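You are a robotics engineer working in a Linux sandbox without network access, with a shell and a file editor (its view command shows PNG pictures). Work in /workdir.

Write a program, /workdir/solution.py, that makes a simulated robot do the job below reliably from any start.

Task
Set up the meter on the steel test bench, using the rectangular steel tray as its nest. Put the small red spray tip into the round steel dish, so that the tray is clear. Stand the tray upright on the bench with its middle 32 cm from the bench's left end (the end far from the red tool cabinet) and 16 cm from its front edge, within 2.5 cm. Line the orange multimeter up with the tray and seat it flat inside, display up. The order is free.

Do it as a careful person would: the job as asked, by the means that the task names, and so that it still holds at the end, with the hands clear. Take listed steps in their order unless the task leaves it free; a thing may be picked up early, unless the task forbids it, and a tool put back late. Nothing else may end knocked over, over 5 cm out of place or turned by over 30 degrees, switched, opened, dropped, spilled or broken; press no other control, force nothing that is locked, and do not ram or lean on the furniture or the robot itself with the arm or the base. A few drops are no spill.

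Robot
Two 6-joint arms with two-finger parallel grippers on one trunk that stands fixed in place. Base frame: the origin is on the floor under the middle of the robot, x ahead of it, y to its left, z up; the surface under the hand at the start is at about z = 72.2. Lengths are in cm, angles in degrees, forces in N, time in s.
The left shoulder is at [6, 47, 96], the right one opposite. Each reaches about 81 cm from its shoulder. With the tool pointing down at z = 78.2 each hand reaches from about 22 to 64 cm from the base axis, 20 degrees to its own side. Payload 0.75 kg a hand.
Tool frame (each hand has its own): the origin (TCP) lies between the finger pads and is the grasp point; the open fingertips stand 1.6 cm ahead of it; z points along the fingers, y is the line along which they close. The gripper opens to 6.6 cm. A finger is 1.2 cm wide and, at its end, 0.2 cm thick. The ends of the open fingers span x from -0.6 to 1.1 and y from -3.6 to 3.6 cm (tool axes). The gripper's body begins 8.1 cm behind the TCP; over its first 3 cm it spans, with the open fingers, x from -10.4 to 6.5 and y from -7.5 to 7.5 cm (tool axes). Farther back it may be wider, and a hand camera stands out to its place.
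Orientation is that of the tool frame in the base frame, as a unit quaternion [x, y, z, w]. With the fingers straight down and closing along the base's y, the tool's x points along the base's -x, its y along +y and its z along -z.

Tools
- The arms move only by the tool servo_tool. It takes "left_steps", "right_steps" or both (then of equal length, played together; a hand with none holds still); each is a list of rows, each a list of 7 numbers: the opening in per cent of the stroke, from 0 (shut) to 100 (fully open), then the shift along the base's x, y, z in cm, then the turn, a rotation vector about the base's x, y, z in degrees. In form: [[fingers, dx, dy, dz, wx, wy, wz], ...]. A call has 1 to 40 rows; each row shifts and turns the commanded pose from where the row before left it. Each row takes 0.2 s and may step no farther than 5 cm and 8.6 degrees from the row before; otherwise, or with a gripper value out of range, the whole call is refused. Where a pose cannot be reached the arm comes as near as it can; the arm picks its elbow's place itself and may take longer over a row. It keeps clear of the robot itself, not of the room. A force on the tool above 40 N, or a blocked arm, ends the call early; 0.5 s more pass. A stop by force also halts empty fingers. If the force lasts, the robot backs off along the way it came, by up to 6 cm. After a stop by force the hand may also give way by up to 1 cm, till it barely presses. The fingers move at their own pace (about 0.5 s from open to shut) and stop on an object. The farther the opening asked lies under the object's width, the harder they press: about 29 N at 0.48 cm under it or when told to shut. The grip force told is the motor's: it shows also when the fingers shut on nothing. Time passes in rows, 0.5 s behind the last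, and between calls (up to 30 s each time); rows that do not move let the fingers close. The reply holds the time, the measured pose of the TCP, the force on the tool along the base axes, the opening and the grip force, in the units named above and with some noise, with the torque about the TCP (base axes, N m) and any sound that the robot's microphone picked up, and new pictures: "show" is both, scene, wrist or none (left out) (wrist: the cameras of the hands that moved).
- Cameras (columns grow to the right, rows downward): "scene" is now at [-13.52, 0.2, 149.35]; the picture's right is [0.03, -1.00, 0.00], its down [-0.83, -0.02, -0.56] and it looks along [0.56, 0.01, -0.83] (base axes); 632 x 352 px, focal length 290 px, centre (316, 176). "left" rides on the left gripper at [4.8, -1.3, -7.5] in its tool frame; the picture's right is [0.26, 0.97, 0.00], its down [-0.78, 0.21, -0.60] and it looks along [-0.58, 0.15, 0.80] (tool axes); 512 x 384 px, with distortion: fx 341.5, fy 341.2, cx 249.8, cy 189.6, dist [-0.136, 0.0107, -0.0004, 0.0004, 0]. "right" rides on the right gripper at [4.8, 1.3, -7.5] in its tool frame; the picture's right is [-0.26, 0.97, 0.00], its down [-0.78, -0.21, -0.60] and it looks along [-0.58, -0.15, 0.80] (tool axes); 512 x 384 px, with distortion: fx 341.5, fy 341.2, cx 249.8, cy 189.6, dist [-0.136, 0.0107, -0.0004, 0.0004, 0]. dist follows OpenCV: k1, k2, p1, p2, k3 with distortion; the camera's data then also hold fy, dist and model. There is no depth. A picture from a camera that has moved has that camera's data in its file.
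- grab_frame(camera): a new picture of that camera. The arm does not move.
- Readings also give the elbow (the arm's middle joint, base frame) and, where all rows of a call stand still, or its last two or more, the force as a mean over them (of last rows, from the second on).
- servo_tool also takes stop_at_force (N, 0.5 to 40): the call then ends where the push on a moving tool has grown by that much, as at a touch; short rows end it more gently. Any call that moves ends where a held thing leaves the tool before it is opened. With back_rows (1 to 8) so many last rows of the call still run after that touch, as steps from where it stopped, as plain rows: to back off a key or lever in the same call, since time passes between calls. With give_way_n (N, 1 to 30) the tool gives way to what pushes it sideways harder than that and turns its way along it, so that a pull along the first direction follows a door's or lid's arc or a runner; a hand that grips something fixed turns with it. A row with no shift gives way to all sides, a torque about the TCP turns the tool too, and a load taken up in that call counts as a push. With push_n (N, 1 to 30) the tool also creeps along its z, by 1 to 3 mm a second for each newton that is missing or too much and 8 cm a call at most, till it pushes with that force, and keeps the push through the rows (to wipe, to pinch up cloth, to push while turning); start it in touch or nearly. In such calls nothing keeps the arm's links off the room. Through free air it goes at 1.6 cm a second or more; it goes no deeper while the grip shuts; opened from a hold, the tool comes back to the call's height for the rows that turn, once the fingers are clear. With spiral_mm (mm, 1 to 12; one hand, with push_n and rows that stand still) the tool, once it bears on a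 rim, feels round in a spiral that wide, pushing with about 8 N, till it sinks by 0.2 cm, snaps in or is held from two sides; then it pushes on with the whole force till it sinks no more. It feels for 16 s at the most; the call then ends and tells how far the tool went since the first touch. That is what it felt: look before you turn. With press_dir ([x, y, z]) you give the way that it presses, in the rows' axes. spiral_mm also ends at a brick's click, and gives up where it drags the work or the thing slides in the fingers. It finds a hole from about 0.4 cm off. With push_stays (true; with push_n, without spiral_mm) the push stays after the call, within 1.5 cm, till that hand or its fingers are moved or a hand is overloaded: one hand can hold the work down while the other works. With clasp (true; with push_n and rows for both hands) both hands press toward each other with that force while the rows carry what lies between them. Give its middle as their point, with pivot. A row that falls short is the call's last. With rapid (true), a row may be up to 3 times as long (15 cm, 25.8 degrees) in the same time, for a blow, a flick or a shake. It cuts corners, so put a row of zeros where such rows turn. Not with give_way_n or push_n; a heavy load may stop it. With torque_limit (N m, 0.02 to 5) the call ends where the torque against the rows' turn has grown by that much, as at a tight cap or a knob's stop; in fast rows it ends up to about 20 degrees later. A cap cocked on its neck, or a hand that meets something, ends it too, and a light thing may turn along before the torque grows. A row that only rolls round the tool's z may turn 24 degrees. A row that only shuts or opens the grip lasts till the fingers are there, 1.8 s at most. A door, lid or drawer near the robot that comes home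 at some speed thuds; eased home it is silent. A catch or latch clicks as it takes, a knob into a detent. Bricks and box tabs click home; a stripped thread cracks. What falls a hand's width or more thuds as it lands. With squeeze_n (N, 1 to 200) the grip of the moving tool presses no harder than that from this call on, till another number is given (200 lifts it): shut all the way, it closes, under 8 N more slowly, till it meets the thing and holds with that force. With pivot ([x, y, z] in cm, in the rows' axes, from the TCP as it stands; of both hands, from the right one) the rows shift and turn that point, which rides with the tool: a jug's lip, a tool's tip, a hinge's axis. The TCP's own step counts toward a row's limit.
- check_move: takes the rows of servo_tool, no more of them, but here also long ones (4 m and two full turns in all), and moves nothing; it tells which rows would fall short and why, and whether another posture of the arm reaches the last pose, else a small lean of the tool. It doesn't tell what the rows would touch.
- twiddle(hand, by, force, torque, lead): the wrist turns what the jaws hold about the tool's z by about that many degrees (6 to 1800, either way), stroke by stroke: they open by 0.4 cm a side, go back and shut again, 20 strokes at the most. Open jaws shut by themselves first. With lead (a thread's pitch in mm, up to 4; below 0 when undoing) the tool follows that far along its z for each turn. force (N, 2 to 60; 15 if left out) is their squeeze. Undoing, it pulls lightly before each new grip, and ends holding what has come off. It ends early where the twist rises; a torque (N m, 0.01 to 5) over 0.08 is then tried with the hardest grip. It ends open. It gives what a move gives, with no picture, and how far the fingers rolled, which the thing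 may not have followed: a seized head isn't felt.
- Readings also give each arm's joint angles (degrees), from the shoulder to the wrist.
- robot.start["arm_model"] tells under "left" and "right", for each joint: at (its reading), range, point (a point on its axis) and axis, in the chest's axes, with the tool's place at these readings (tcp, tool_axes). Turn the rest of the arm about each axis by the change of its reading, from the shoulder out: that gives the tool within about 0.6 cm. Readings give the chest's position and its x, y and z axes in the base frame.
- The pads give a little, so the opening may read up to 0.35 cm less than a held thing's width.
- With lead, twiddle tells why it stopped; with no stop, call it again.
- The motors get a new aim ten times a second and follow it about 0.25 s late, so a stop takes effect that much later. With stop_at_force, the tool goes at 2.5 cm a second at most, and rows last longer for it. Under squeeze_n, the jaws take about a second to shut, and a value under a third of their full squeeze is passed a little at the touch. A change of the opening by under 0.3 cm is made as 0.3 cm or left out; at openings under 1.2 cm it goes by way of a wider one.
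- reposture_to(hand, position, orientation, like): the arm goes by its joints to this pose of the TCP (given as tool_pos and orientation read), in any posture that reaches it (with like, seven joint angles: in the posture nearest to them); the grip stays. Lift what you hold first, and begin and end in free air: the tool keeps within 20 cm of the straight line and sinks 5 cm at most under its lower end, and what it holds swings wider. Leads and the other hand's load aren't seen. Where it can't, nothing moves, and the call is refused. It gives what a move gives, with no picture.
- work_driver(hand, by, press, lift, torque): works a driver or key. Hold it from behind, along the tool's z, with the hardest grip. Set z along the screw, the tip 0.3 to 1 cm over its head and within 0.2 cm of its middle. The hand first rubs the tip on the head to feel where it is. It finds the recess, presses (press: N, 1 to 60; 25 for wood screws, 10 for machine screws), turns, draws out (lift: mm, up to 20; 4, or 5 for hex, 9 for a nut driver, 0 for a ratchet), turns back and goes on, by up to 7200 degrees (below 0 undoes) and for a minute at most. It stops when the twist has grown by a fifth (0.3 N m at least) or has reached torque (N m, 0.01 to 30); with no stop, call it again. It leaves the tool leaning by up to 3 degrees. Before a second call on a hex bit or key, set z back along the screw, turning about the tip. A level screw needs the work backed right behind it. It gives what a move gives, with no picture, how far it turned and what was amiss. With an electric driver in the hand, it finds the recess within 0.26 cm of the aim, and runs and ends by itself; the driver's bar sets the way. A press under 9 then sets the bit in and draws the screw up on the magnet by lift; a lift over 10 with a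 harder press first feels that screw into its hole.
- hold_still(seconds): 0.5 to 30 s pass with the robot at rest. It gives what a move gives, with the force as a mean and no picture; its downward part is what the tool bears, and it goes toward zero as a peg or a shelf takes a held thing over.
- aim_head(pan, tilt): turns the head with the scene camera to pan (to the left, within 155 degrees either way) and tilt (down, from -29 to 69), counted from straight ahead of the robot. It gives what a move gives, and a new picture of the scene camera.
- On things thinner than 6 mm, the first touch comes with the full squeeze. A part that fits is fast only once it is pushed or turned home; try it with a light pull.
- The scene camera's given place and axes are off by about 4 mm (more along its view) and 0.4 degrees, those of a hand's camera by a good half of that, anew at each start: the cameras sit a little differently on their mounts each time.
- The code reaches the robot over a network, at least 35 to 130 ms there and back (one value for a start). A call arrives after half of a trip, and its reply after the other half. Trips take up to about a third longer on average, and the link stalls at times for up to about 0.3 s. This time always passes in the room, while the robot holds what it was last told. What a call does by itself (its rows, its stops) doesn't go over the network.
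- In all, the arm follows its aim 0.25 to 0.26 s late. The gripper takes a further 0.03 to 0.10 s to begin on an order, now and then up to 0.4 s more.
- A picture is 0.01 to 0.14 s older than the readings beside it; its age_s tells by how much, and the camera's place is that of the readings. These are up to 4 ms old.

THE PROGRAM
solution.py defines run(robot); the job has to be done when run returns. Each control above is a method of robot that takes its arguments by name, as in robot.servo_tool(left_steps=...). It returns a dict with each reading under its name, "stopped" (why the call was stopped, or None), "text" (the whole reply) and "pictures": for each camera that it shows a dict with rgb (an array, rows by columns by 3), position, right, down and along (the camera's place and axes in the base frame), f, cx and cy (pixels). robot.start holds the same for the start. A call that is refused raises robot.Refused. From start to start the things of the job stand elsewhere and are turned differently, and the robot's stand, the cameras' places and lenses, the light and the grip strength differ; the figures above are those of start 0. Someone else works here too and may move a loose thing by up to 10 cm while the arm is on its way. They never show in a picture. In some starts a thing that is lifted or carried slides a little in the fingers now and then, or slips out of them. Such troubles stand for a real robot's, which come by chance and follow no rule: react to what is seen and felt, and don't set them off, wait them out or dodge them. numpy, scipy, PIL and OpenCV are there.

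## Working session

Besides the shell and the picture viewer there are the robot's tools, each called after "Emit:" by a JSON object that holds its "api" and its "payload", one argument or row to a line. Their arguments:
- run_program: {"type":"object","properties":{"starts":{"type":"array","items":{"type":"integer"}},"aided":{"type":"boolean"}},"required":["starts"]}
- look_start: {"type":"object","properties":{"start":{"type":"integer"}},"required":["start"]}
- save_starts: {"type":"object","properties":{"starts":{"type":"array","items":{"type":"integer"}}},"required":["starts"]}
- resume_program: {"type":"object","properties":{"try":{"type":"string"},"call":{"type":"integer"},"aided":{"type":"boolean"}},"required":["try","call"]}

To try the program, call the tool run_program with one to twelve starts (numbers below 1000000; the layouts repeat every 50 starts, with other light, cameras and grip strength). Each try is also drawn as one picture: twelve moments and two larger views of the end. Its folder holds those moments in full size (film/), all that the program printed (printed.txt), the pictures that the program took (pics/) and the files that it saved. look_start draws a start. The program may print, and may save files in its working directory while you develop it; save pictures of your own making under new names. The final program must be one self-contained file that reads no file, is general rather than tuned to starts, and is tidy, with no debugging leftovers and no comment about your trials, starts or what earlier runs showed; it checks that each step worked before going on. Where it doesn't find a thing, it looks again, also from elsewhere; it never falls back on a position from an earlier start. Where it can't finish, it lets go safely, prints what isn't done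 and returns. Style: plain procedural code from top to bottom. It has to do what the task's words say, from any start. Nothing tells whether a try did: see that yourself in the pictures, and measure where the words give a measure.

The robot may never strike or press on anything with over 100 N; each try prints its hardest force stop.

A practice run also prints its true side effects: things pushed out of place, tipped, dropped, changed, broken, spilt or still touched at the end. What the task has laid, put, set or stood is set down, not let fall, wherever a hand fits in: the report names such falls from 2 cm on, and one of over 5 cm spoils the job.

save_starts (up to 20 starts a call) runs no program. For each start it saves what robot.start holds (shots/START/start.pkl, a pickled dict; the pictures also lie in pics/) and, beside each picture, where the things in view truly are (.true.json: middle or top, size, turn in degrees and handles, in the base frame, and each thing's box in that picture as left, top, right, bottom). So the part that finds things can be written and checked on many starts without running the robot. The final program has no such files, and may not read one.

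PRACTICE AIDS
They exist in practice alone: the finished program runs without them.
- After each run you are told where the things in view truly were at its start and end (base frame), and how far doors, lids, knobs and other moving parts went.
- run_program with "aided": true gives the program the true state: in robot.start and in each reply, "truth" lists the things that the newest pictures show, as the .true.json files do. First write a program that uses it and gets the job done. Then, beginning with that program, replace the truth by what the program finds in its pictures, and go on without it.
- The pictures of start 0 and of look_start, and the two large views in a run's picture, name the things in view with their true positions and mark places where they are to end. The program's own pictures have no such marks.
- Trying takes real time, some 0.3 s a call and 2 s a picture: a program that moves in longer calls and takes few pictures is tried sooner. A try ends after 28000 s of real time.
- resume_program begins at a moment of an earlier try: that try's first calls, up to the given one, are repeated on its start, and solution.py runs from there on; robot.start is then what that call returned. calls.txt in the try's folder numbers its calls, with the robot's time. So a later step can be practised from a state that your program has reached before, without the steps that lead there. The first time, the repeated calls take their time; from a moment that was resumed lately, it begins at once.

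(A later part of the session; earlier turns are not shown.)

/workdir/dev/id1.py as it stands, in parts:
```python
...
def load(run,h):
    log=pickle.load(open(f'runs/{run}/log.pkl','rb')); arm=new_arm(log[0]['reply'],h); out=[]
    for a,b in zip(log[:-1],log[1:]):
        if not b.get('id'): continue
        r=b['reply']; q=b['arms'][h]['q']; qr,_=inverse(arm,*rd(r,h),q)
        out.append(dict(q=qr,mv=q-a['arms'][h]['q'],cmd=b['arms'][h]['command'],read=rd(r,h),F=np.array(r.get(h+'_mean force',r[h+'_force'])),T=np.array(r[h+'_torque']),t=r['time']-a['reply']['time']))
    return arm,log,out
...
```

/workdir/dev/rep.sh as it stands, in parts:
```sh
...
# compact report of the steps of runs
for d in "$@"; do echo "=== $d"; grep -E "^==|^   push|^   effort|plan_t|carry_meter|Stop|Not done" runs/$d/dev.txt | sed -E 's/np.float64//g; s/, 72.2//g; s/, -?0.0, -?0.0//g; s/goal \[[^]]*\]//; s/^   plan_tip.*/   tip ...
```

Emit:
{"api": "run_program", "payload": {
  "starts": [82,81,78,222,89,132,86,116],
  "aided": true
}}

```text
start 82: the program ran to its end; ended at 141 s after 56 calls; force stops 0; side effects: none; picture: runs/049_start82/film.png
truly, at the start (base frame, cm): red spray tip middle [44.2, 22.0, 74.0], turned -90.0 degrees; parts dish top [62.3, 4.4, 73.6], turned -64.0 degrees; steel drip tray middle [44.2, 22.0, 73.9], turned -90.0 degrees; the steel test bench top [47.0, 15.0, 72.2], turned -90.0 degrees; orange multimeter middle [31.7, -12.3, 75.0], turned 91.0 degrees; drip tray top [44.2, 22.0, 72.6], turned -90.0 degrees; steel parts dish middle [62.3, 4.4, 74.3], turned -64.0 degrees; brass hose nipple middle [32.0, -36.2, 73.9], turned -50.0 degrees; black spray gun middle [57.5, -23.7, 73.8], turned -80.0 degrees
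truly, at the end (base frame, cm): red spray tip middle [61.1, 5.9, 75.0], turned -33.0 degrees; parts dish top [62.3, 4.4, 73.6], turned -64.0 degrees; steel drip tray middle [41.0, 9.6, 73.9], turned -89.0 degrees; the steel test bench top [47.0, 15.0, 72.2], turned -90.0 degrees; orange multimeter middle [40.9, 9.6, 75.4], turned 91.0 degrees; motor shaft middle [37.8, -59.4, 83.5], turned to 0.0 degrees (shut 0.0, open 360.0); brass hose nipple middle [32.0, -36.2, 73.9], turned -50.0 degrees; brass hose union middle [48.2, -39.4, 73.7], turned -110.0 degrees
truly, parts that move: motor shaft turns from 0 (shut) to 360 (open) degrees: 0 at the start, 0 to 0 on the way, 0 at the end
TTTT Done.

start 81: the program ran to its end; ended at 197 s after 73 calls; force stops 0; side effects: none; picture: runs/049_start81/film.png
truly, at the start (base frame, cm): red spray tip middle [42.0, 14.2, 74.0], turned -90.0 degrees; parts dish top [63.4, -5.2, 73.6], turned -164.0 degrees; steel drip tray middle [42.0, 14.2, 73.9], turned -90.0 degrees; the steel test bench top [47.0, 10.0, 72.2], turned -90.0 degrees; orange multimeter middle [36.2, -19.7, 75.0], turned -86.0 degrees; drip tray top [42.0, 14.2, 72.6], turned -90.0 degrees; brass hose nipple middle [32.0, -41.2, 73.9], turned -50.0 degrees; steel parts dish middle [63.4, -5.2, 74.3], turned -164.0 degrees; black spray gun middle [55.3, -31.5, 73.8], turned -80.0 degrees
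truly, at the end (base frame, cm): red spray tip middle [62.4, -6.1, 75.0], turned -111.0 degrees; parts dish top [63.4, -5.2, 73.6], turned -164.0 degrees; steel drip tray middle [42.3, 4.8, 73.9], turned -91.0 degrees; the steel test bench top [47.0, 10.0, 72.2], turned -90.0 degrees; orange multimeter middle [42.3, 4.9, 75.4], turned -91.0 degrees; brass hose nipple middle [32.0, -41.2, 73.9], turned -50.0 degrees; motor shaft middle [37.8, -64.4, 83.5], turned to 0.0 degrees (shut 0.0, open 360.0); brass hose union middle [46.0, -47.2, 73.7], turned -110.0 degrees
truly, parts that move: motor shaft turns from 0 (shut) to 360 (open) degrees: 0 at the start, 0 to 0 on the way, 0 at the end
TTTTTT Done.

start 78: the program ran to its end; ended at 224 s after 79 calls; force stops 0; side effects: none; picture: runs/049_start78/film.png
truly, at the start (base frame, cm): red spray tip middle [42.0, 21.2, 74.0], turned -90.0 degrees; parts dish top [62.9, 12.7, 73.6], turned -102.0 degrees; steel drip tray middle [42.0, 21.2, 73.9], turned -90.0 degrees; the steel test bench top [47.0, 10.0, 72.2], turned -90.0 degrees; orange multimeter middle [35.8, -16.1, 75.0], turned 173.0 degrees; drip tray top [42.0, 21.2, 72.6], turned -90.0 degrees; black spray gun middle [55.3, -24.5, 73.8], turned -80.0 degrees; steel parts dish middle [62.9, 12.7, 74.3], turned -102.0 degrees; brass hose nipple middle [32.0, -41.2, 73.9], turned -50.0 degrees; brass hose union middle [46.0, -40.2, 73.7], turned -110.0 degrees
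truly, at the end (base frame, cm): red spray tip middle [63.7, 13.3, 75.0], turned -42.0 degrees; parts dish top [62.9, 12.7, 73.6], turned -102.0 degrees; steel drip tray middle [42.0, 5.0, 73.9], turned -91.0 degrees; the steel test bench top [47.0, 10.0, 72.2], turned -90.0 degrees; orange multimeter middle [41.8, 4.9, 75.4], turned 89.0 degrees; brass hose nipple middle [32.0, -41.2, 73.9], turned -50.0 degrees; motor shaft middle [37.8, -64.4, 83.5], turned to 0.0 degrees (shut 0.0, open 360.0); brass hose union middle [46.0, -40.2, 73.7], turned -110.0 degrees
truly, parts that move: motor shaft turns from 0 (shut) to 360 (open) degrees: 0 at the start, 0 to 0 on the way, 0 at the end
TTTTTTT Done.

start 222: the program ran to its end; ended at 141 s after 56 calls; force stops 0; side effects: none; picture: runs/049_start222/film.png
truly, at the start (base frame, cm): red spray tip middle [42.7, 27.0, 74.0], turned -90.0 degrees; parts dish top [62.7, 12.0, 73.6], turned -90.0 degrees; steel drip tray middle [42.7, 27.0, 73.9], turned -90.0 degrees; the steel test bench top [42.0, 20.0, 72.2], turned -90.0 degrees; orange multimeter middle [31.6, -9.9, 75.0], turned -133.0 degrees; drip tray top [42.7, 27.0, 72.6], turned -90.0 degrees; brass hose nipple middle [27.0, -31.2, 73.9], turned -50.0 degrees; black spray gun middle [56.0, -18.7, 73.8], turned -80.0 degrees; brass hose union middle [46.7, -34.4, 73.7], turned -110.0 degrees; steel parts dish middle [62.7, 12.0, 74.3], turned -90.0 degrees
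truly, at the end (base frame, cm): red spray tip middle [62.6, 11.7, 75.0], turned -31.0 degrees; parts dish top [62.7, 12.0, 73.6], turned -90.0 degrees; steel drip tray middle [37.2, 15.1, 73.9], turned -89.0 degrees; the steel test bench top [42.0, 20.0, 72.2], turned -90.0 degrees; orange multimeter middle [37.2, 15.1, 75.4], turned -90.0 degrees; motor shaft middle [32.8, -54.4, 83.5], turned to 0.0 degrees (shut 0.0, open 360.0); brass hose nipple middle [27.0, -31.2, 73.9], turned -50.0 degrees; brass hose union middle [46.7, -34.4, 73.7], turned -110.0 degrees
truly, parts that move: motor shaft turns from 0 (shut) to 360 (open) degrees: 0 at the start, 0 to 0 on the way, 0 at the end
TTTT Done.

start 89: the program ran to its end; ended at 229 s after 79 calls; force stops 0; side effects: none; picture: runs/049_start89/film.png
truly, at the start (base frame, cm): red spray tip middle [40.8, 17.0, 74.0], turned -90.0 degrees; parts dish top [60.8, 2.0, 73.6], turned -90.0 degrees; steel drip tray middle [40.8, 17.0, 73.9], turned -90.0 degrees; the steel test bench top [42.0, 10.0, 72.2], turned -90.0 degrees; orange multimeter middle [30.9, -13.4, 75.0], turned 173.0 degrees; drip tray top [40.8, 17.0, 72.6], turned -90.0 degrees; brass hose nipple middle [27.0, -41.2, 73.9], turned -50.0 degrees
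truly, at the end (base frame, cm): red spray tip middle [60.4, 2.8, 75.0], turned -29.0 degrees; parts dish top [60.8, 2.0, 73.6], turned -90.0 degrees; steel drip tray middle [36.4, 5.1, 73.9], turned -89.0 degrees; the steel test bench top [42.0, 10.0, 72.2], turned -90.0 degrees; orange multimeter middle [36.3, 5.1, 75.4], turned 92.0 degrees; brass hose nipple middle [27.0, -41.2, 73.9], turned -50.0 degrees; motor shaft middle [32.8, -64.4, 83.5], turned to 0.0 degrees (shut 0.0, open 360.0); brass hose union middle [44.8, -44.4, 73.7], turned -110.0 degrees; black spray gun middle [54.1, -28.7, 73.8], turned -80.0 degrees
truly, parts that move: motor shaft turns from 0 (shut) to 360 (open) degrees: 0 at the start, 0 to 0 on the way, 0 at the end
TTTTTTT Done.

start 132: the program ran to its end; ended at 144 s after 56 calls; force stops 0; side effects: none; picture: runs/049_start132/film.png
truly, at the start (base frame, cm): red spray tip middle [44.2, 22.0, 74.0], turned -90.0 degrees; parts dish top [62.3, 4.4, 73.6], turned -64.0 degrees; steel drip tray middle [44.2, 22.0, 73.9], turned -90.0 degrees; the steel test bench top [47.0, 15.0, 72.2], turned -90.0 degrees; orange multimeter middle [31.7, -12.3, 75.0], turned 91.0 degrees; drip tray top [44.2, 22.0, 72.6], turned -90.0 degrees; steel parts dish middle [62.3, 4.4, 74.3], turned -64.0 degrees
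truly, at the end (base frame, cm): red spray tip middle [61.2, 5.8, 75.0], turned -36.0 degrees; parts dish top [62.3, 4.4, 73.6], turned -64.0 degrees; steel drip tray middle [41.3, 9.9, 73.9], turned -90.0 degrees; the steel test bench top [47.0, 15.0, 72.2], turned -90.0 degrees; orange multimeter middle [41.3, 10.0, 75.4], turned 90.0 degrees; motor shaft middle [37.8, -59.4, 83.5], turned to 0.0 degrees (shut 0.0, open 360.0); brass hose nipple middle [32.0, -36.2, 73.9], turned -50.0 degrees; brass hose union middle [48.2, -39.4, 73.7], turned -110.0 degrees
truly, parts that move: motor shaft turns from 0 (shut) to 360 (open) degrees: 0 at the start, 0 to 0 on the way, 0 at the end
TTTT Done.

start 86: the program ran to its end; ended at 194 s after 72 calls; force stops 0; side effects: none; picture: runs/049_start86/film.png
truly, at the start (base frame, cm): red spray tip middle [42.0, 20.8, 74.0], turned -90.0 degrees; parts dish top [63.7, 5.5, 73.6], turned -150.0 degrees; steel drip tray middle [42.0, 20.8, 73.9], turned -90.0 degrees; the steel test bench top [47.0, 10.0, 72.2], turned -90.0 degrees; orange multimeter middle [32.8, -16.8, 75.0], turned -27.0 degrees; drip tray top [42.0, 20.8, 72.6], turned -90.0 degrees; black spray gun middle [55.3, -24.9, 73.8], turned -80.0 degrees; steel parts dish middle [63.7, 5.5, 74.3], turned -150.0 degrees; brass hose nipple middle [32.0, -41.2, 73.9], turned -50.0 degrees; brass hose union middle [46.0, -40.6, 73.7], turned -110.0 degrees
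truly, at the end (base frame, cm): red spray tip middle [63.6, 7.1, 75.0], turned -32.0 degrees; parts dish top [63.7, 5.5, 73.6], turned -150.0 degrees; steel drip tray middle [42.0, 5.2, 73.9], turned -91.0 degrees; the steel test bench top [47.0, 10.0, 72.2], turned -90.0 degrees; orange multimeter middle [41.9, 5.4, 75.4], turned -93.0 degrees; brass hose nipple middle [32.0, -41.2, 73.9], turned -50.0 degrees; motor shaft middle [37.8, -64.4, 83.5], turned to 0.0 degrees (shut 0.0, open 360.0); brass hose union middle [46.0, -40.6, 73.7], turned -110.0 degrees
truly, parts that move: motor shaft turns from 0 (shut) to 360 (open) degrees: 0 at the start, 0 to 0 on the way, 0 at the end
TTTTTT Done.

start 116: the program ran to its end; ended at 198 s after 72 calls; force stops 0; side effects: none; picture: runs/049_start116/film.png
truly, at the start (base frame, cm): red spray tip middle [37.0, 17.2, 74.0], turned -90.0 degrees; parts dish top [55.1, -4.9, 73.6], turned 87.0 degrees; steel drip tray middle [37.0, 17.2, 73.9], turned -90.0 degrees; the steel test bench top [42.0, 15.0, 72.2], turned -90.0 degrees; orange multimeter middle [32.2, -8.9, 75.0], turned 12.0 degrees; drip tray top [37.0, 17.2, 72.6], turned -90.0 degrees; steel parts dish middle [55.1, -4.9, 74.3], turned 87.0 degrees; brass hose nipple middle [27.0, -36.2, 73.9], turned -50.0 degrees
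truly, at the end (base frame, cm): red spray tip middle [54.8, -4.9, 75.0], turned -111.0 degrees; parts dish top [55.1, -4.9, 73.6], turned 87.0 degrees; steel drip tray middle [36.8, 10.2, 73.9], turned -91.0 degrees; the steel test bench top [42.0, 15.0, 72.2], turned -90.0 degrees; orange multimeter middle [36.8, 10.2, 75.4], turned 89.0 degrees; motor shaft middle [32.8, -59.4, 83.5], turned to 0.0 degrees (shut 0.0, open 360.0); brass hose nipple middle [27.0, -36.2, 73.9], turned -50.0 degrees; brass hose union middle [41.0, -44.2, 73.7], turned -110.0 degrees; black spray gun middle [50.3, -28.5, 73.8], turned -80.0 degrees
truly, parts that move: motor shaft turns from 0 (shut) to 360 (open) degrees: 0 at the start, 0 to 0 on the way, 0 at the end
TTTTTT Done.
```

```bash
cd /workdir; for d in runs/049_*; do echo $d $(grep -E "fit_tip|tip width" $d/dev.txt | head -2 | tr -s ' ' | tr '\n' ' ') ; done; head -12 runs/048_start81/dev.txt | cut -c1-200
```

```text
runs/049_start116 fit_tip [-0.12 -0.37 0.23] 1.0 0.9047619047619048 tip width 2.62
runs/049_start132 fit_tip [-0.01 0.08 0.03] 1.0 1.0 tip width 2.64
runs/049_start222 fit_tip [-0.03 0.28 0.18] 1.0 0.9523809523809523 tip width 2.64
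runs/049_start78 fit_tip [-0.01 0.19 0.12] 1.0 0.9761904761904762 tip width 2.66
runs/049_start81 fit_tip [ 0.15 0.18 -0.05] 1.0 0.9761904761904762 tip width 2.62
runs/049_start82 fit_tip [ 0.02 -0.15 -0.22] 1.0 1.0 tip width 2.62
runs/049_start86 fit_tip [0.01 0.21 0.06] 1.0 0.9761904761904762 tip width 2.63
runs/049_start89 fit_tip [-0.01 -0.21 -0.28] 1.0 1.0 tip width 2.61
   #2 r [0.33 0.2  0.03] [-0. 92. 17.] F7
   meter [ 33.56 -11.04  72.2  -87.48   0.    -0.  ] 1.0 1.0
   tip [43.  13.5] 4.0404944
   vessels dish [64.66 -5.83] 0.95 tray [42.69 13.59 90.1 ] 0.70; dish [64.65 -5.86] 0.95 tray [42.72 13.59 90.66] 0.70;
== t 69.7 [] goal [43.0, 4.2, 72.2, 90.0, 0.0, 0.0] meter [33.6, -11.0, 72.2, -87.5, 0.0, -0.0] tray [42.7, 13.6, 72.2, 90.7, 0.0, 0.0] dish [64.6, -5.9, 72.2, 4.4, -0.0, -0.0] tip [42.7, 13.7] tip(42
   effort 0.61 0.66 [ 34.   -10.25  72.2   90.     0.     0.  ]
   plan_tray left (0, 0, -90, 0) 0.019198079547694518
   #4 l [-0.03  0.06 -0.23] [-0. 66.  4.] F13
   observe left tray [-1.2   0.6  -0.08  1.8  -3.68 -0.26] view 0.80 found 1.00 chi 5.7 [0.16 0.23 0.26 0.27 0.8  0.65]
   #5 l [ 0.1  -0.2  -0.25] [ 2. 50. 37.] F7
   observe left tray [-0.1  -0.06 -0.08  0.1  -0.06  0.17] view 0.28 found 1.00 chi 0.5 [1.23 0.19 1.18 0.44 1.59 4.2 ]
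   #6 l [ 0.01 -0.08 -0.1 ] [ 2. 44. 38.] F5
```

Emit:
{"api": "run_program", "payload": {
  "starts": [280,283,284,285,287,288,289,252,253,254,256,259],
  "aided": true
}}

```text
start 280: the program ran to its end; ended at 120 s after 49 calls; force stops 0; side effects: none; picture: runs/050_start280/film.png
truly, at the start (base frame, cm): red spray tip middle [37.0, 21.9, 74.0], turned -90.0 degrees; parts dish top [57.3, 18.2, 73.6], turned -162.0 degrees; steel drip tray middle [37.0, 21.9, 73.9], turned -90.0 degrees; the steel test bench top [42.0, 10.0, 72.2], turned -90.0 degrees; orange multimeter middle [30.3, -12.1, 75.0], turned 87.0 degrees; drip tray top [37.0, 21.9, 72.6], turned -90.0 degrees; steel parts dish middle [57.3, 18.2, 74.3], turned -162.0 degrees; black spray gun middle [50.3, -23.8, 73.8], turned -80.0 degrees; black filter housing middle [67.0, -18.4, 76.6], turned -90.0 degrees; brass hose union middle [41.0, -39.5, 73.7], turned -110.0 degrees
truly, at the end (base frame, cm): red spray tip middle [58.7, 18.4, 75.0], turned -69.0 degrees; parts dish top [57.3, 18.2, 73.6], turned -162.0 degrees; steel drip tray middle [37.4, 5.5, 73.9], turned -90.0 degrees; the steel test bench top [42.0, 10.0, 72.2], turned -90.0 degrees; orange multimeter middle [37.3, 5.8, 75.4], turned 91.0 degrees; brass hose nipple middle [27.0, -41.2, 73.9], turned -50.0 degrees; motor shaft middle [32.8, -64.4, 83.5], turned to 0.0 degrees (shut 0.0, open 360.0); brass hose union middle [41.0, -39.5, 73.7], turned -110.0 degrees; black spray gun middle [50.3, -23.8, 73.8], turned -80.0 degrees
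truly, parts that move: motor shaft turns from 0 (shut) to 360 (open) degrees: 0 at the start, 0 to 0 on the way, 0 at the end
TTT Done.

start 283: the program ran to its end; ended at 122 s after 48 calls; force stops 0; side effects: none; picture: runs/050_start283/film.png
truly, at the start (base frame, cm): red spray tip middle [40.0, 22.0, 74.0], turned -90.0 degrees; parts dish top [58.5, 4.7, 73.6], turned 93.0 degrees; steel drip tray middle [40.0, 22.0, 73.9], turned -90.0 degrees; the steel test bench top [42.0, 15.0, 72.2], turned -90.0 degrees; orange multimeter middle [32.0, -6.1, 75.0], turned 79.0 degrees; drip tray top [40.0, 22.0, 72.6], turned -90.0 degrees; steel parts dish middle [58.5, 4.7, 74.3], turned 93.0 degrees; black spray gun middle [53.3, -23.7, 73.8], turned -80.0 degrees; brass hose nipple middle [27.0, -36.2, 73.9], turned -50.0 degrees; black filter housing middle [70.0, -18.3, 76.6], turned -90.0 degrees; brass hose union middle [44.0, -39.4, 73.7], turned -110.0 degrees
truly, at the end (base frame, cm): red spray tip middle [59.7, 4.8, 75.0], turned -33.0 degrees; parts dish top [58.5, 4.7, 73.6], turned 93.0 degrees; steel drip tray middle [36.9, 10.1, 73.9], turned -90.0 degrees; the steel test bench top [42.0, 15.0, 72.2], turned -90.0 degrees; orange multimeter middle [36.9, 10.1, 75.4], turned 89.0 degrees; motor shaft middle [32.8, -59.4, 83.5], turned to 0.0 degrees (shut 0.0, open 360.0); brass hose nipple middle [27.0, -36.2, 73.9], turned -50.0 degrees; brass hose union middle [44.0, -39.4, 73.7], turned -110.0 degrees
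truly, parts that move: motor shaft turns from 0 (shut) to 360 (open) degrees: 0 at the start, 0 to 0 on the way, 0 at the end
TTT Done.

start 284: the program ran to its end; ended at 209 s after 75 calls; force stops 0; side effects: none; picture: runs/050_start284/film.png
truly, at the start (base frame, cm): red spray tip middle [37.0, 19.4, 74.0], turned -90.0 degrees; parts dish top [58.3, 8.3, 73.6], turned -13.0 degrees; steel drip tray middle [37.0, 19.4, 73.9], turned -90.0 degrees; the steel test bench top [42.0, 10.0, 72.2], turned -90.0 degrees; orange multimeter middle [28.8, -11.8, 75.0], turned 41.0 degrees; drip tray top [37.0, 19.4, 72.6], turned -90.0 degrees; steel parts dish middle [58.3, 8.3, 74.3], turned -13.0 degrees; black spray gun middle [50.3, -26.3, 73.8], turned -80.0 degrees; black filter housing middle [67.0, -21.0, 76.6], turned -90.0 degrees; brass hose nipple middle [27.0, -41.2, 73.9], turned -50.0 degrees; brass hose union middle [41.0, -42.0, 73.7], turned -110.0 degrees
truly, at the end (base frame, cm): red spray tip middle [60.1, 7.7, 75.0], turned -45.0 degrees; parts dish top [58.3, 8.3, 73.6], turned -13.0 degrees; steel drip tray middle [37.9, 5.2, 73.9], turned -90.0 degrees; the steel test bench top [42.0, 10.0, 72.2], turned -90.0 degrees; orange multimeter middle [38.2, 4.5, 75.4], turned 91.0 degrees; brass hose nipple middle [27.0, -41.2, 73.9], turned -50.0 degrees; motor shaft middle [32.8, -64.4, 83.5], turned to 0.0 degrees (shut 0.0, open 360.0); brass hose union middle [41.0, -42.0, 73.7], turned -110.0 degrees; black spray gun middle [50.3, -26.3, 73.8], turned -80.0 degrees
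truly, parts that move: motor shaft turns from 0 (shut) to 360 (open) degrees: 0 at the start, 0 to 0 on the way, 0 at the end
FTTTTTF Done.

start 285: the program ran to its end; ended at 170 s after 64 calls; force stops 0; side effects: none; picture: runs/050_start285/film.png
truly, at the start (base frame, cm): red spray tip middle [39.2, 17.0, 74.0], turned -90.0 degrees; parts dish top [53.8, -4.3, 73.6], turned 72.0 degrees; steel drip tray middle [39.2, 17.0, 73.9], turned -90.0 degrees; the steel test bench top [37.0, 10.0, 72.2], turned -90.0 degrees; orange multimeter middle [31.8, -19.5, 75.0], turned -120.0 degrees; drip tray top [39.2, 17.0, 72.6], turned -90.0 degrees; steel parts dish middle [53.8, -4.3, 74.3], turned 72.0 degrees; black spray gun middle [52.5, -28.7, 73.8], turned -80.0 degrees
truly, at the end (base frame, cm): red spray tip middle [52.7, -6.0, 75.0], turned -111.0 degrees; parts dish top [53.8, -4.3, 73.6], turned 72.0 degrees; steel drip tray middle [32.3, 4.7, 73.9], turned -90.0 degrees; the steel test bench top [37.0, 10.0, 72.2], turned -90.0 degrees; orange multimeter middle [32.3, 4.8, 75.4], turned -91.0 degrees; brass hose nipple middle [22.0, -41.2, 73.9], turned -50.0 degrees; motor shaft middle [27.8, -64.4, 83.5], turned to 0.0 degrees (shut 0.0, open 360.0); brass hose union middle [43.2, -44.4, 73.7], turned -110.0 degrees; black spray gun middle [52.5, -28.7, 73.8], turned -80.0 degrees
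truly, parts that move: motor shaft turns from 0 (shut) to 360 (open) degrees: 0 at the start, 0 to 0 on the way, 0 at the end; drive isolator turns from 0 (shut) to 90 (open) degrees: 0 at the start, 0 to 0 on the way, 0 at the end
TTTTT Done.

start 287: the program ran to its end; ended at 216 s after 75 calls; force stops 0; side effects: none; picture: runs/050_start287/film.png
truly, at the start (base frame, cm): red spray tip middle [37.0, 21.9, 74.0], turned -90.0 degrees; parts dish top [56.7, 17.5, 73.6], turned -170.0 degrees; steel drip tray middle [37.0, 21.9, 73.9], turned -90.0 degrees; the steel test bench top [42.0, 10.0, 72.2], turned -90.0 degrees; orange multimeter middle [30.8, -14.3, 75.0], turned 78.0 degrees; drip tray top [37.0, 21.9, 72.6], turned -90.0 degrees; steel parts dish middle [56.7, 17.5, 74.3], turned -170.0 degrees
truly, at the end (base frame, cm): red spray tip middle [57.5, 17.7, 75.0], turned -69.0 degrees; parts dish top [56.7, 17.5, 73.6], turned -170.0 degrees; steel drip tray middle [37.5, 5.1, 73.9], turned -91.0 degrees; the steel test bench top [42.0, 10.0, 72.2], turned -90.0 degrees; orange multimeter middle [37.5, 5.2, 75.4], turned 89.0 degrees; brass hose nipple middle [27.0, -41.2, 73.9], turned -50.0 degrees; motor shaft middle [32.8, -64.4, 83.5], turned to 0.0 degrees (shut 0.0, open 360.0); brass hose union middle [41.0, -39.4, 73.7], turned -110.0 degrees; black spray gun middle [50.3, -23.7, 73.8], turned -80.0 degrees
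truly, parts that move: motor shaft turns from 0 (shut) to 360 (open) degrees: 0 at the start, 0 to 0 on the way, 0 at the end
FTTTTTT Done.

start 288: the program ran to its end; ended at 246 s after 84 calls; force stops 0; side effects: none; picture: runs/050_start288/film.png
truly, at the start (base frame, cm): red spray tip middle [37.0, 27.1, 74.0], turned -90.0 degrees; parts dish top [55.6, 7.8, 73.6], turned -171.0 degrees; steel drip tray middle [37.0, 27.1, 73.9], turned -90.0 degrees; the steel test bench top [42.0, 15.0, 72.2], turned -90.0 degrees; orange multimeter middle [34.0, -6.8, 75.0], turned -1.0 degrees; drip tray top [37.0, 27.1, 72.6], turned -90.0 degrees; steel parts dish middle [55.6, 7.8, 74.3], turned -171.0 degrees; black spray gun middle [50.3, -18.6, 73.8], turned -80.0 degrees; brass hose nipple middle [27.0, -36.2, 73.9], turned -50.0 degrees; brass hose union middle [41.0, -34.3, 73.7], turned -110.0 degrees
truly, at the end (base frame, cm): red spray tip middle [56.1, 7.7, 75.0], turned -33.0 degrees; parts dish top [55.6, 7.8, 73.6], turned -171.0 degrees; steel drip tray middle [37.5, 10.2, 73.9], turned -90.0 degrees; the steel test bench top [42.0, 15.0, 72.2], turned -90.0 degrees; orange multimeter middle [37.4, 10.1, 75.4], turned -89.0 degrees; motor shaft middle [32.8, -59.4, 83.5], turned to 0.0 degrees (shut 0.0, open 360.0); brass hose nipple middle [27.0, -36.2, 73.9], turned -50.0 degrees; brass hose union middle [41.0, -34.3, 73.7], turned -110.0 degrees
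truly, parts that move: motor shaft turns from 0 (shut) to 360 (open) degrees: 0 at the start, 0 to 0 on the way, 0 at the end
FTTTTTTT Done.

start 289: the program ran to its end; ended at 196 s after 71 calls; force stops 0; side effects: none; picture: runs/050_start289/film.png
truly, at the start (base frame, cm): red spray tip middle [40.8, 17.0, 74.0], turned -90.0 degrees; parts dish top [60.8, 2.0, 73.6], turned -90.0 degrees; steel drip tray middle [40.8, 17.0, 73.9], turned -90.0 degrees; the steel test bench top [42.0, 10.0, 72.2], turned -90.0 degrees; orange multimeter middle [30.9, -13.4, 75.0], turned 173.0 degrees; drip tray top [40.8, 17.0, 72.6], turned -90.0 degrees; steel parts dish middle [60.8, 2.0, 74.3], turned -90.0 degrees; brass hose nipple middle [27.0, -41.2, 73.9], turned -50.0 degrees; drive isolator middle [73.6, -16.1, 120.9], turned to 0.0 degrees (shut 0.0, open 90.0); black spray gun middle [54.1, -28.7, 73.8], turned -80.0 degrees
truly, at the end (base frame, cm): red spray tip middle [58.7, 3.1, 75.0], turned -34.0 degrees; parts dish top [60.7, 1.8, 73.6], turned -93.0 degrees; steel drip tray middle [35.8, 4.9, 73.9], turned -90.0 degrees; the steel test bench top [42.0, 10.0, 72.2], turned -90.0 degrees; orange multimeter middle [35.6, 4.9, 75.4], turned 90.0 degrees; brass hose nipple middle [27.0, -41.2, 73.9], turned -50.0 degrees; motor shaft middle [32.8, -64.4, 83.5], turned to 0.0 degrees (shut 0.0, open 360.0); brass hose union middle [44.8, -44.4, 73.7], turned -110.0 degrees; black spray gun middle [54.1, -28.7, 73.8], turned -80.0 degrees
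truly, parts that move: drive isolator turns from 0 (shut) to 90 (open) degrees: 0 at the start, 0 to 0 on the way, 0 at the end; motor shaft turns from 0 (shut) to 360 (open) degrees: 0 at the start, 0 to 0 on the way, 0 at the end
TTTTTT Done.

start 252: the program ran to its end; ended at 168 s after 64 calls; force stops 0; side effects: none; picture: runs/050_start252/film.png
truly, at the start (base frame, cm): red spray tip middle [39.8, 22.0, 74.0], turned -90.0 degrees; parts dish top [59.8, 7.0, 73.6], turned -90.0 degrees; steel drip tray middle [39.8, 22.0, 73.9], turned -90.0 degrees; the steel test bench top [37.0, 15.0, 72.2], turned -90.0 degrees; orange multimeter middle [28.1, -8.9, 75.0], turned 38.0 degrees; drip tray top [39.8, 22.0, 72.6], turned -90.0 degrees; steel parts dish middle [59.8, 7.0, 74.3], turned -90.0 degrees; black spray gun middle [53.1, -23.7, 73.8], turned -80.0 degrees; brass hose nipple middle [22.0, -36.2, 73.9], turned -50.0 degrees; black filter housing middle [69.8, -18.3, 76.6], turned -90.0 degrees; brass hose union middle [43.8, -39.4, 73.7], turned -110.0 degrees
truly, at the end (base frame, cm): red spray tip middle [59.8, 6.8, 75.0], turned -26.0 degrees; parts dish top [59.8, 7.0, 73.6], turned -90.0 degrees; steel drip tray middle [31.8, 10.0, 73.9], turned -89.0 degrees; the steel test bench top [37.0, 15.0, 72.2], turned -90.0 degrees; orange multimeter middle [31.7, 9.9, 75.4], turned 92.0 degrees; motor shaft middle [27.8, -59.4, 83.5], turned to 0.0 degrees (shut 0.0, open 360.0); brass hose nipple middle [22.0, -36.2, 73.9], turned -50.0 degrees; brass hose union middle [43.8, -39.4, 73.7], turned -110.0 degrees; speed dial of the drive middle [67.5, -59.6, 113.9], turned to 0.0 degrees (shut 0.0, open 240.0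); run key of the drive middle [67.5, -58.4, 118.9], slid to -0.0 (shut 0.0, open 0.4)
truly, parts that move: motor shaft turns from 0 (shut) to 360 (open) degrees: 0 at the start, 0 to 0 on the way, 0 at the end; speed dial of the drive turns from 0 (shut) to 240 (open) degrees: 0 at the start, 0 to 0 on the way, 0 at the end; run key of the drive slides from 0 (shut) to 4 (open) mm: -0 at the start, -0 to -0 on the way, -0 at the end
TTTTT Done.

start 253: the program ran to its end; ended at 196 s after 68 calls; force stops 0; side effects: none; picture: runs/050_start253/film.png
truly, at the start (base frame, cm): red spray tip middle [44.5, 22.0, 74.0], turned -90.0 degrees; parts dish top [64.5, 7.0, 73.6], turned -90.0 degrees; steel drip tray middle [44.5, 22.0, 73.9], turned -90.0 degrees; the steel test bench top [42.0, 15.0, 72.2], turned -90.0 degrees; orange multimeter middle [38.1, -18.4, 75.0], turned -27.0 degrees; drip tray top [44.5, 22.0, 72.6], turned -90.0 degrees; brass hose nipple middle [27.0, -36.2, 73.9], turned -50.0 degrees; steel parts dish middle [64.5, 7.0, 74.3], turned -90.0 degrees; black spray gun middle [57.8, -23.7, 73.8], turned -80.0 degrees; brass hose union middle [48.5, -39.4, 73.7], turned -110.0 degrees
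truly, at the end (base frame, cm): red spray tip middle [63.3, 9.0, 75.0], turned -29.0 degrees; parts dish top [64.5, 7.1, 73.6], turned -89.0 degrees; steel drip tray middle [37.9, 10.4, 73.9], turned -90.0 degrees; the steel test bench top [42.0, 15.0, 72.2], turned -90.0 degrees; orange multimeter middle [37.8, 10.4, 75.4], turned -90.0 degrees; motor shaft middle [32.8, -59.4, 83.5], turned to 0.0 degrees (shut 0.0, open 360.0); brass hose nipple middle [27.0, -36.2, 73.9], turned -50.0 degrees; brass hose union middle [48.5, -39.4, 73.7], turned -110.0 degrees
truly, parts that move: motor shaft turns from 0 (shut) to 360 (open) degrees: 0 at the start, 0 to 0 on the way, 0 at the end
FTTTTT Done.

start 254: the program ran to its end; ended at 245 s after 87 calls; force stops 0; side effects: none; picture: runs/050_start254/film.png
truly, at the start (base frame, cm): red spray tip middle [42.2, 17.0, 74.0], turned -90.0 degrees; parts dish top [57.3, -6.0, 73.6], turned -80.0 degrees; steel drip tray middle [42.2, 17.0, 73.9], turned -90.0 degrees; the steel test bench top [42.0, 10.0, 72.2], turned -90.0 degrees; orange multimeter middle [31.6, -19.6, 75.0], turned 150.0 degrees; drip tray top [42.2, 17.0, 72.6], turned -90.0 degrees; steel parts dish middle [57.3, -6.0, 74.3], turned -80.0 degrees
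truly, at the end (base frame, cm): red spray tip middle [58.1, -5.5, 75.0], turned -129.0 degrees; parts dish top [57.3, -6.0, 73.6], turned -80.0 degrees; steel drip tray middle [37.0, 5.0, 73.9], turned -90.0 degrees; the steel test bench top [42.0, 10.0, 72.2], turned -90.0 degrees; orange multimeter middle [37.0, 5.0, 75.4], turned 90.0 degrees; brass hose nipple middle [27.0, -41.2, 73.9], turned -50.0 degrees; motor shaft middle [32.8, -64.4, 83.5], turned to 0.0 degrees (shut 0.0, open 360.0); brass hose union middle [46.2, -44.4, 73.7], turned -110.0 degrees
truly, parts that move: motor shaft turns from 0 (shut) to 360 (open) degrees: 0 at the start, 0 to 0 on the way, 0 at the end; drive isolator turns from 0 (shut) to 90 (open) degrees: 0 at the start, 0 to 0 on the way, 0 at the end
TTTTTTTT Done.

start 256: the program ran to its end; ended at 241 s after 85 calls; force stops 0; side effects: none; picture: runs/050_start256/film.png
truly, at the start (base frame, cm): red spray tip middle [40.6, 17.0, 74.0], turned -90.0 degrees; parts dish top [60.6, 2.0, 73.6], turned -90.0 degrees; steel drip tray middle [40.6, 17.0, 73.9], turned -90.0 degrees; the steel test bench top [37.0, 10.0, 72.2], turned -90.0 degrees; orange multimeter middle [31.6, -20.8, 75.0], turned -36.0 degrees; drip tray top [40.6, 17.0, 72.6], turned -90.0 degrees; drive isolator middle [68.6, -16.1, 120.9], turned to 0.0 degrees (shut 0.0, open 90.0); steel parts dish middle [60.6, 2.0, 74.3], turned -90.0 degrees; brass hose nipple middle [22.0, -41.2, 73.9], turned -50.0 degrees; black spray gun middle [53.9, -28.7, 73.8], turned -80.0 degrees
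truly, at the end (base frame, cm): parts dish top [60.6, 2.0, 73.6], turned -90.0 degrees; steel drip tray middle [31.5, 4.4, 73.9], turned -89.0 degrees; the steel test bench top [37.0, 10.0, 72.2], turned -90.0 degrees; orange multimeter middle [31.2, 4.6, 75.4], turned -90.0 degrees; motor shaft middle [27.8, -64.4, 83.5], turned to 0.0 degrees (shut 0.0, open 360.0); brass hose union middle [44.6, -44.4, 73.7], turned -110.0 degrees; black spray gun middle [53.9, -28.7, 73.8], turned -80.0 degrees
truly, parts that move: drive isolator turns from 0 (shut) to 90 (open) degrees: 0 at the start, 0 to 0 on the way, 0 at the end; motor shaft turns from 0 (shut) to 360 (open) degrees: 0 at the start, 0 to 0 on the way, 0 at the end
TTTTTTT Done.

start 259: the program ran to its end; ended at 172 s after 64 calls; force stops 0; side effects: none; picture: runs/050_start259/film.png
truly, at the start (base frame, cm): red spray tip middle [42.0, 20.7, 74.0], turned -90.0 degrees; parts dish top [62.6, 14.0, 73.6], turned 160.0 degrees; steel drip tray middle [42.0, 20.7, 73.9], turned -90.0 degrees; the steel test bench top [47.0, 10.0, 72.2], turned -90.0 degrees; orange multimeter middle [33.7, -18.1, 75.0], turned -53.0 degrees; drip tray top [42.0, 20.7, 72.6], turned -90.0 degrees; steel parts dish middle [62.6, 14.0, 74.3], turned 160.0 degrees
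truly, at the end (base frame, cm): red spray tip middle [62.0, 12.3, 74.7], turned 142.0 degrees; parts dish top [62.6, 14.0, 73.6], turned 160.0 degrees; steel drip tray middle [41.9, 4.8, 73.9], turned -90.0 degrees; the steel test bench top [47.0, 10.0, 72.2], turned -90.0 degrees; orange multimeter middle [41.9, 5.0, 75.4], turned -90.0 degrees; brass hose nipple middle [32.0, -41.2, 73.9], turned -50.0 degrees; motor shaft middle [37.8, -64.4, 83.5], turned to 0.0 degrees (shut 0.0, open 360.0); brass hose union middle [46.0, -40.6, 73.7], turned -110.0 degrees
truly, parts that move: motor shaft turns from 0 (shut) to 360 (open) degrees: 0 at the start, 0 to 0 on the way, 0 at the end
TTTSTT Done.
```

```bash
cd /workdir; grep -n "plan_tip" -A32 runs/050_start259/dev.txt | sed 's/np.float64//g' | cut -c1-220; python3 - <<'E'
import pickle
L=pickle.load(open(f'runs/050_start259/log.pkl','rb'))
for i,l in enumerate(L):
    t=l['reply']['text']
    if 'reach' in t or l['reply']['stopped']: print(i,[x for x in t.split('\n') if 'reach' in x],l['reply']['stopped'])
E
tail -32 runs/050_start284/dev.txt | cut -c1-220; grep -E "^== t" runs/050_start256/dev.txt | tail -2 | cut -c1-330
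```

```text
54:   plan_tip ((0.8542117402281739), 'left', 5.4, (array([41.64,  4.82, 72.6 ]), (-79.81558619638713), 27)) ((0.47441139805945876), (array([62.53, 13.82, 74.  ]), (-45.41075175098855), 36))
55-   #29 l [-0.   -0.12 -0.25] [-2. 70.  4.] F14
56-   observe left tray [-0.22 -0.01 -0.24 -1.61 -0.23 -0.54] view 0.76 found 1.00 chi 1.7 [0.13 0.19 0.29 0.31 0.78 0.57]
57-   tip [41.5  5. ] 5.320327
58-   #30 l [-0.16 -0.06 -0.17] [ 28.  32. -59.] F6
59-   tip [41.5  4.5] 5.7328777
60-   #31 l [-0.03 -0.1  -0.03] [ 29.  30. -60.] F14
61-   tip [41.5  4.5] 6.358082
62-   fit_tip [-0.02  0.28  0.04] 1.0 0.9761904761904762
63-   #32 l [-0.    0.   -0.06] [ 30.  29. -61.] F13
64-   tip width 2.63
65-   #34 l [0.22 0.02 0.03] [ 26.  33. -56.] F18
66-   tip width 2.63
67-   #35 l [-0.14  0.2  -0.28] [ 15.  16. -22.] F14
68-   tip width 2.63
69-   see_dish [46.13 28.04] 0.37487242
70-   #36 l [-0.03  0.04  0.25] [ 15.  17. -23.] F10
71-   tip width 2.63
72-   see_dish [46.68 20.35] 0.3580254
73-Stopped: stopped in row 7 (left hand): the held thing left the tool; the commanded pose is now the measured one
74-   tip width 0.0
75-   #39 l [0.2  0.02 0.57] [ 20.  30. -35.] F21
76-   tip [64.5  9. ] 6.082076
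77-== done True
78-   #40 l [0.31 0.06 0.36] [-2. 88.  8.] F11
79-   meter [ 31.92 -10.08  72.2  -95.92   0.     0.  ] 1.0 1.0
80-   tip [65. 12.] 1.897623
81-   vessels dish [62.07 14.18] 0.94 tray [41.72  4.69 91.27] 0.81; dish [62.04 14.2 ] 0.94 tray [41.71  4.72 91.42] 0.81;
82-== t 114.7 [] goal [41.5, 4.8, 72.2, 90.0, 0.0, 0.0] meter [31.9, -10.1, 72.2, -95.9, 0.0, 0.0] tray [41.6, 4.8, 72.2, 90.0, 0.0, -0.0] dish [62.0, 14.2, 72.2, -3.0, 0.0, 0.0] tip [64.9, 12.1] tip(62.0 12.3 74.7 142 1
83-   effort 0.52 0.48 [32.5  -9.75 72.2  90.    0.    0.  ]
84-   carry_meter [0.52] {'lost': False, 'left': (-89.97455875284896), 'right': (85.02544124715104)}
85-   #43 l [-0.19  0.01  0.07] [  2.  61. -25.] F14 r [ 0.07 -0.13  0.04] [ 12.  54. -68.] F10
86-   observe left meter [-0.14 -0.11 -0.26 -0.18  0.12  0.19] view 1.00 found 1.00 chi 2.5 [0.19 0.12 0.23 0.61 0.58 0.75]
37 [] stopped in row 7 (left hand): the held thing left the tool; the commanded pose is now the measured one
   #67 l [ 0.04 -0.08  0.03] [ 84.  41. -36.] F17 r [-0.11 -0.01  0.01] [ 79.  34. -24.] F29
   carry [ 0.03  0.06 -0.02  1.05  0.    0.  ] width 10.13 tip(60.1 7.7 75.0 -45 0) tray(37.9 5.2 73.9 -90 0) meter(37.8 5.2 79.1 89 8)
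   see_meter [ 39.11   5.9   76.27 448.89   7.66  -0.79] 0.5230769230769231 1.0 [0.07 0.1  0.09 0.43 0.41 0.47]
   see_meter [ 39.24   5.58  76.38 448.58   7.56  -0.96] 0.5461538461538461 0.9295774647887324 [0.09 0.15 0.1  0.38 0.79 0.65]
   hold [   0.22   -0.12    3.81 -538.83    0.      0.  ] width 10.13 [ 39.2    5.75  76.3  448.75   7.71  -0.99] tip(60.1 7.7 75.0 -45 0) tray(37.9 5.2 73.9 -90 0) meter(37.8 5.2 79.1 89 8)
   observe left tray [-0.    0.28 -0.01  0.01  0.09 -0.05] view 0.08 found 0.92 chi 1.1 [1.2  0.51 1.08 1.55 3.55 3.64]
   observe right tray [ 0.15 -0.24  0.04 -0.12 -0.16 -0.2 ] view 0.10 found 0.93 chi 1.4 [1.26 0.53 1.15 1.39 3.61 3.69]
   see_meter [ 39.1    5.75  76.34 448.83   7.57  -0.69] 0.5230769230769231 1.0 [0.07 0.1  0.09 0.43 0.41 0.47]
   see_meter [ 39.07   5.69  76.4  448.64   7.71  -0.8 ] 0.5461538461538461 0.9295774647887324 [0.08 0.15 0.1  0.37 0.79 0.63]
   hold [   0.25   -0.13    3.79 -539.63    0.      0.  ] width 9.91 [ 39.08   5.73  76.37 448.73   7.67  -0.75] tip(60.1 7.7 75.0 -45 0) tray(37.9 5.2 73.9 -90 0) meter(37.8 5.2 79.1 89 8)
   line_up -0.03 0.14 [-0.14 -0.03  4.14 -0.7   0.    0.  ]
   #68 l [-0.28 -0.19 -0.13] [ 88.  41. -40.] F13 r [ 0.   -0.21 -0.14] [ 81.  34. -26.] F27
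   carry [ 0.12  0.2   0.14 -1.65  0.    0.  ] width 9.89 tip(60.1 7.7 75.0 -45 0) tray(37.9 5.2 73.9 -90 0) meter(38.2 5.5 77.2 89 8)
   see_meter [ 39.49   5.95  74.41 448.98   7.44  -1.09] 0.5230769230769231 1.0 [0.07 0.12 0.1  0.45 0.46 0.49]
   see_meter [ 39.48   5.96  74.47 448.82   7.72  -1.14] 0.5461538461538461 0.9295774647887324 [0.08 0.15 0.1  0.37 0.84 0.62]
   hold [   0.13   -0.13    3.81 -540.74    0.      0.  ] width 9.89 [ 39.48   5.96  74.45 448.89   7.59  -1.08] tip(60.1 7.7 75.0 -45 0) tray(37.9 5.2 73.9 -90 0) meter(38.2 5.5 77.2 89 8)
   lower_in tilt [-0.34 -7.61] [2.29 2.9 ] [False False]
   #69 l [ 0.45  0.89 -0.49] [ 91.  41. -44.] F17 r [ 0.46 -0.73 -1.02] [ 86.  33. -30.] F12
   carry [-0.46 -0.07  0.74 -0.34  0.    0.  ] width 8.14 tip(60.1 7.7 75.0 -45 0) tray(37.9 5.2 73.9 -90 0) meter(38.2 4.5 75.4 91 0)
   #70 l [0.05 0.05 0.34] [ 90.  42. -44.] F17 r [0.01 0.09 0.18] [ 86.  34. -31.] F18
   #71 l [0.26 0.14 0.37] [ 81.  45. -34.] F16 r [-0.03 -0.08  0.14] [ 76.  37. -21.] F18
== done False
   #72 l [0.08 0.09 0.29] [-1. 87.  8.] F9 r [-0.08  0.02  0.09] [-3. 92. 16.] F7
   meter [39.95  4.72 72.2  90.71  0.   -0.  ] 1.0 0.8846153846153846
   tip [63.  8.] 3.3131397
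   vessels dish [60.75  8.43] 0.85 tray [39.22  5.31 89.66] 0.70; dish [60.68  8.46] 0.84 tray [39.25  5.32 89.83] 0.71;
   #74 l [-0.08  0.03  0.12] [-1. 69.  5.] F15
   observe left tray [-0.01 -0.14  0.01  0.12 -0.07  0.1 ] view 0.36 found 1.00 chi 0.3 [0.96 0.94 1.22 0.55 3.17 3.27]
   see_meter [39.56  4.92 72.8  91.4   2.37 -0.83] 1.0 0.9769230769230769 [0.15 0.17 0.2  0.45 1.18 0.9 ]
   #75 l [-0.2   0.18  0.05] [-1. 87.  8.] F8
== t 209.1 [] goal [39.2, 5.2, 72.2, 90.0, 0.0, 0.0] meter [39.6, 4.9, 72.9, 91.4, 2.4, -0.8] tray [39.2, 5.3, 72.2, 89.5, -0.0, -0.0] dish [60.8, 8.4, 72.2, 3.3, 0.0, -0.0] tip [62.8, 7.9] tip(60.1 7.7 75.0 -45 0) tray(
Done.
== t 188.9 [] goal [31.0, 4.2, 72.2, 90.0, 0.0, 0.0] meter [29.8, -11.0, 72.2, -85.5, 0.0, -0.0] tray [31.1, 4.2, 72.2, 90.4, 0.0, 0.0] dish [59.9, 2.1, 72.2, 7.7, -0.0, 0.0] tip [58.6, 3.1] tray(31.5 4.4 73.9 -89 0) meter(30.3 -11.1 75.0 -87 0)
== t 241.2 [] goal [31.0, 4.2, 72.2, 90.0, 0.0, 0.0] meter [30.9, 4.6, 72.7, -89.9, 0.4, 0.2] tray [31.2, 4.4, 72.2, 90.9, 0.0, 0.0] dish [59.9, 2.1, 72.2, 8.4, -0.0, -0.0] tip [58.6, 3.1] tip(58.7 2.9 75.0 -26 0) tray(31.5 4.4 73.9 -89 0) meter(31.2 4.6 75.4 -90 0)
```

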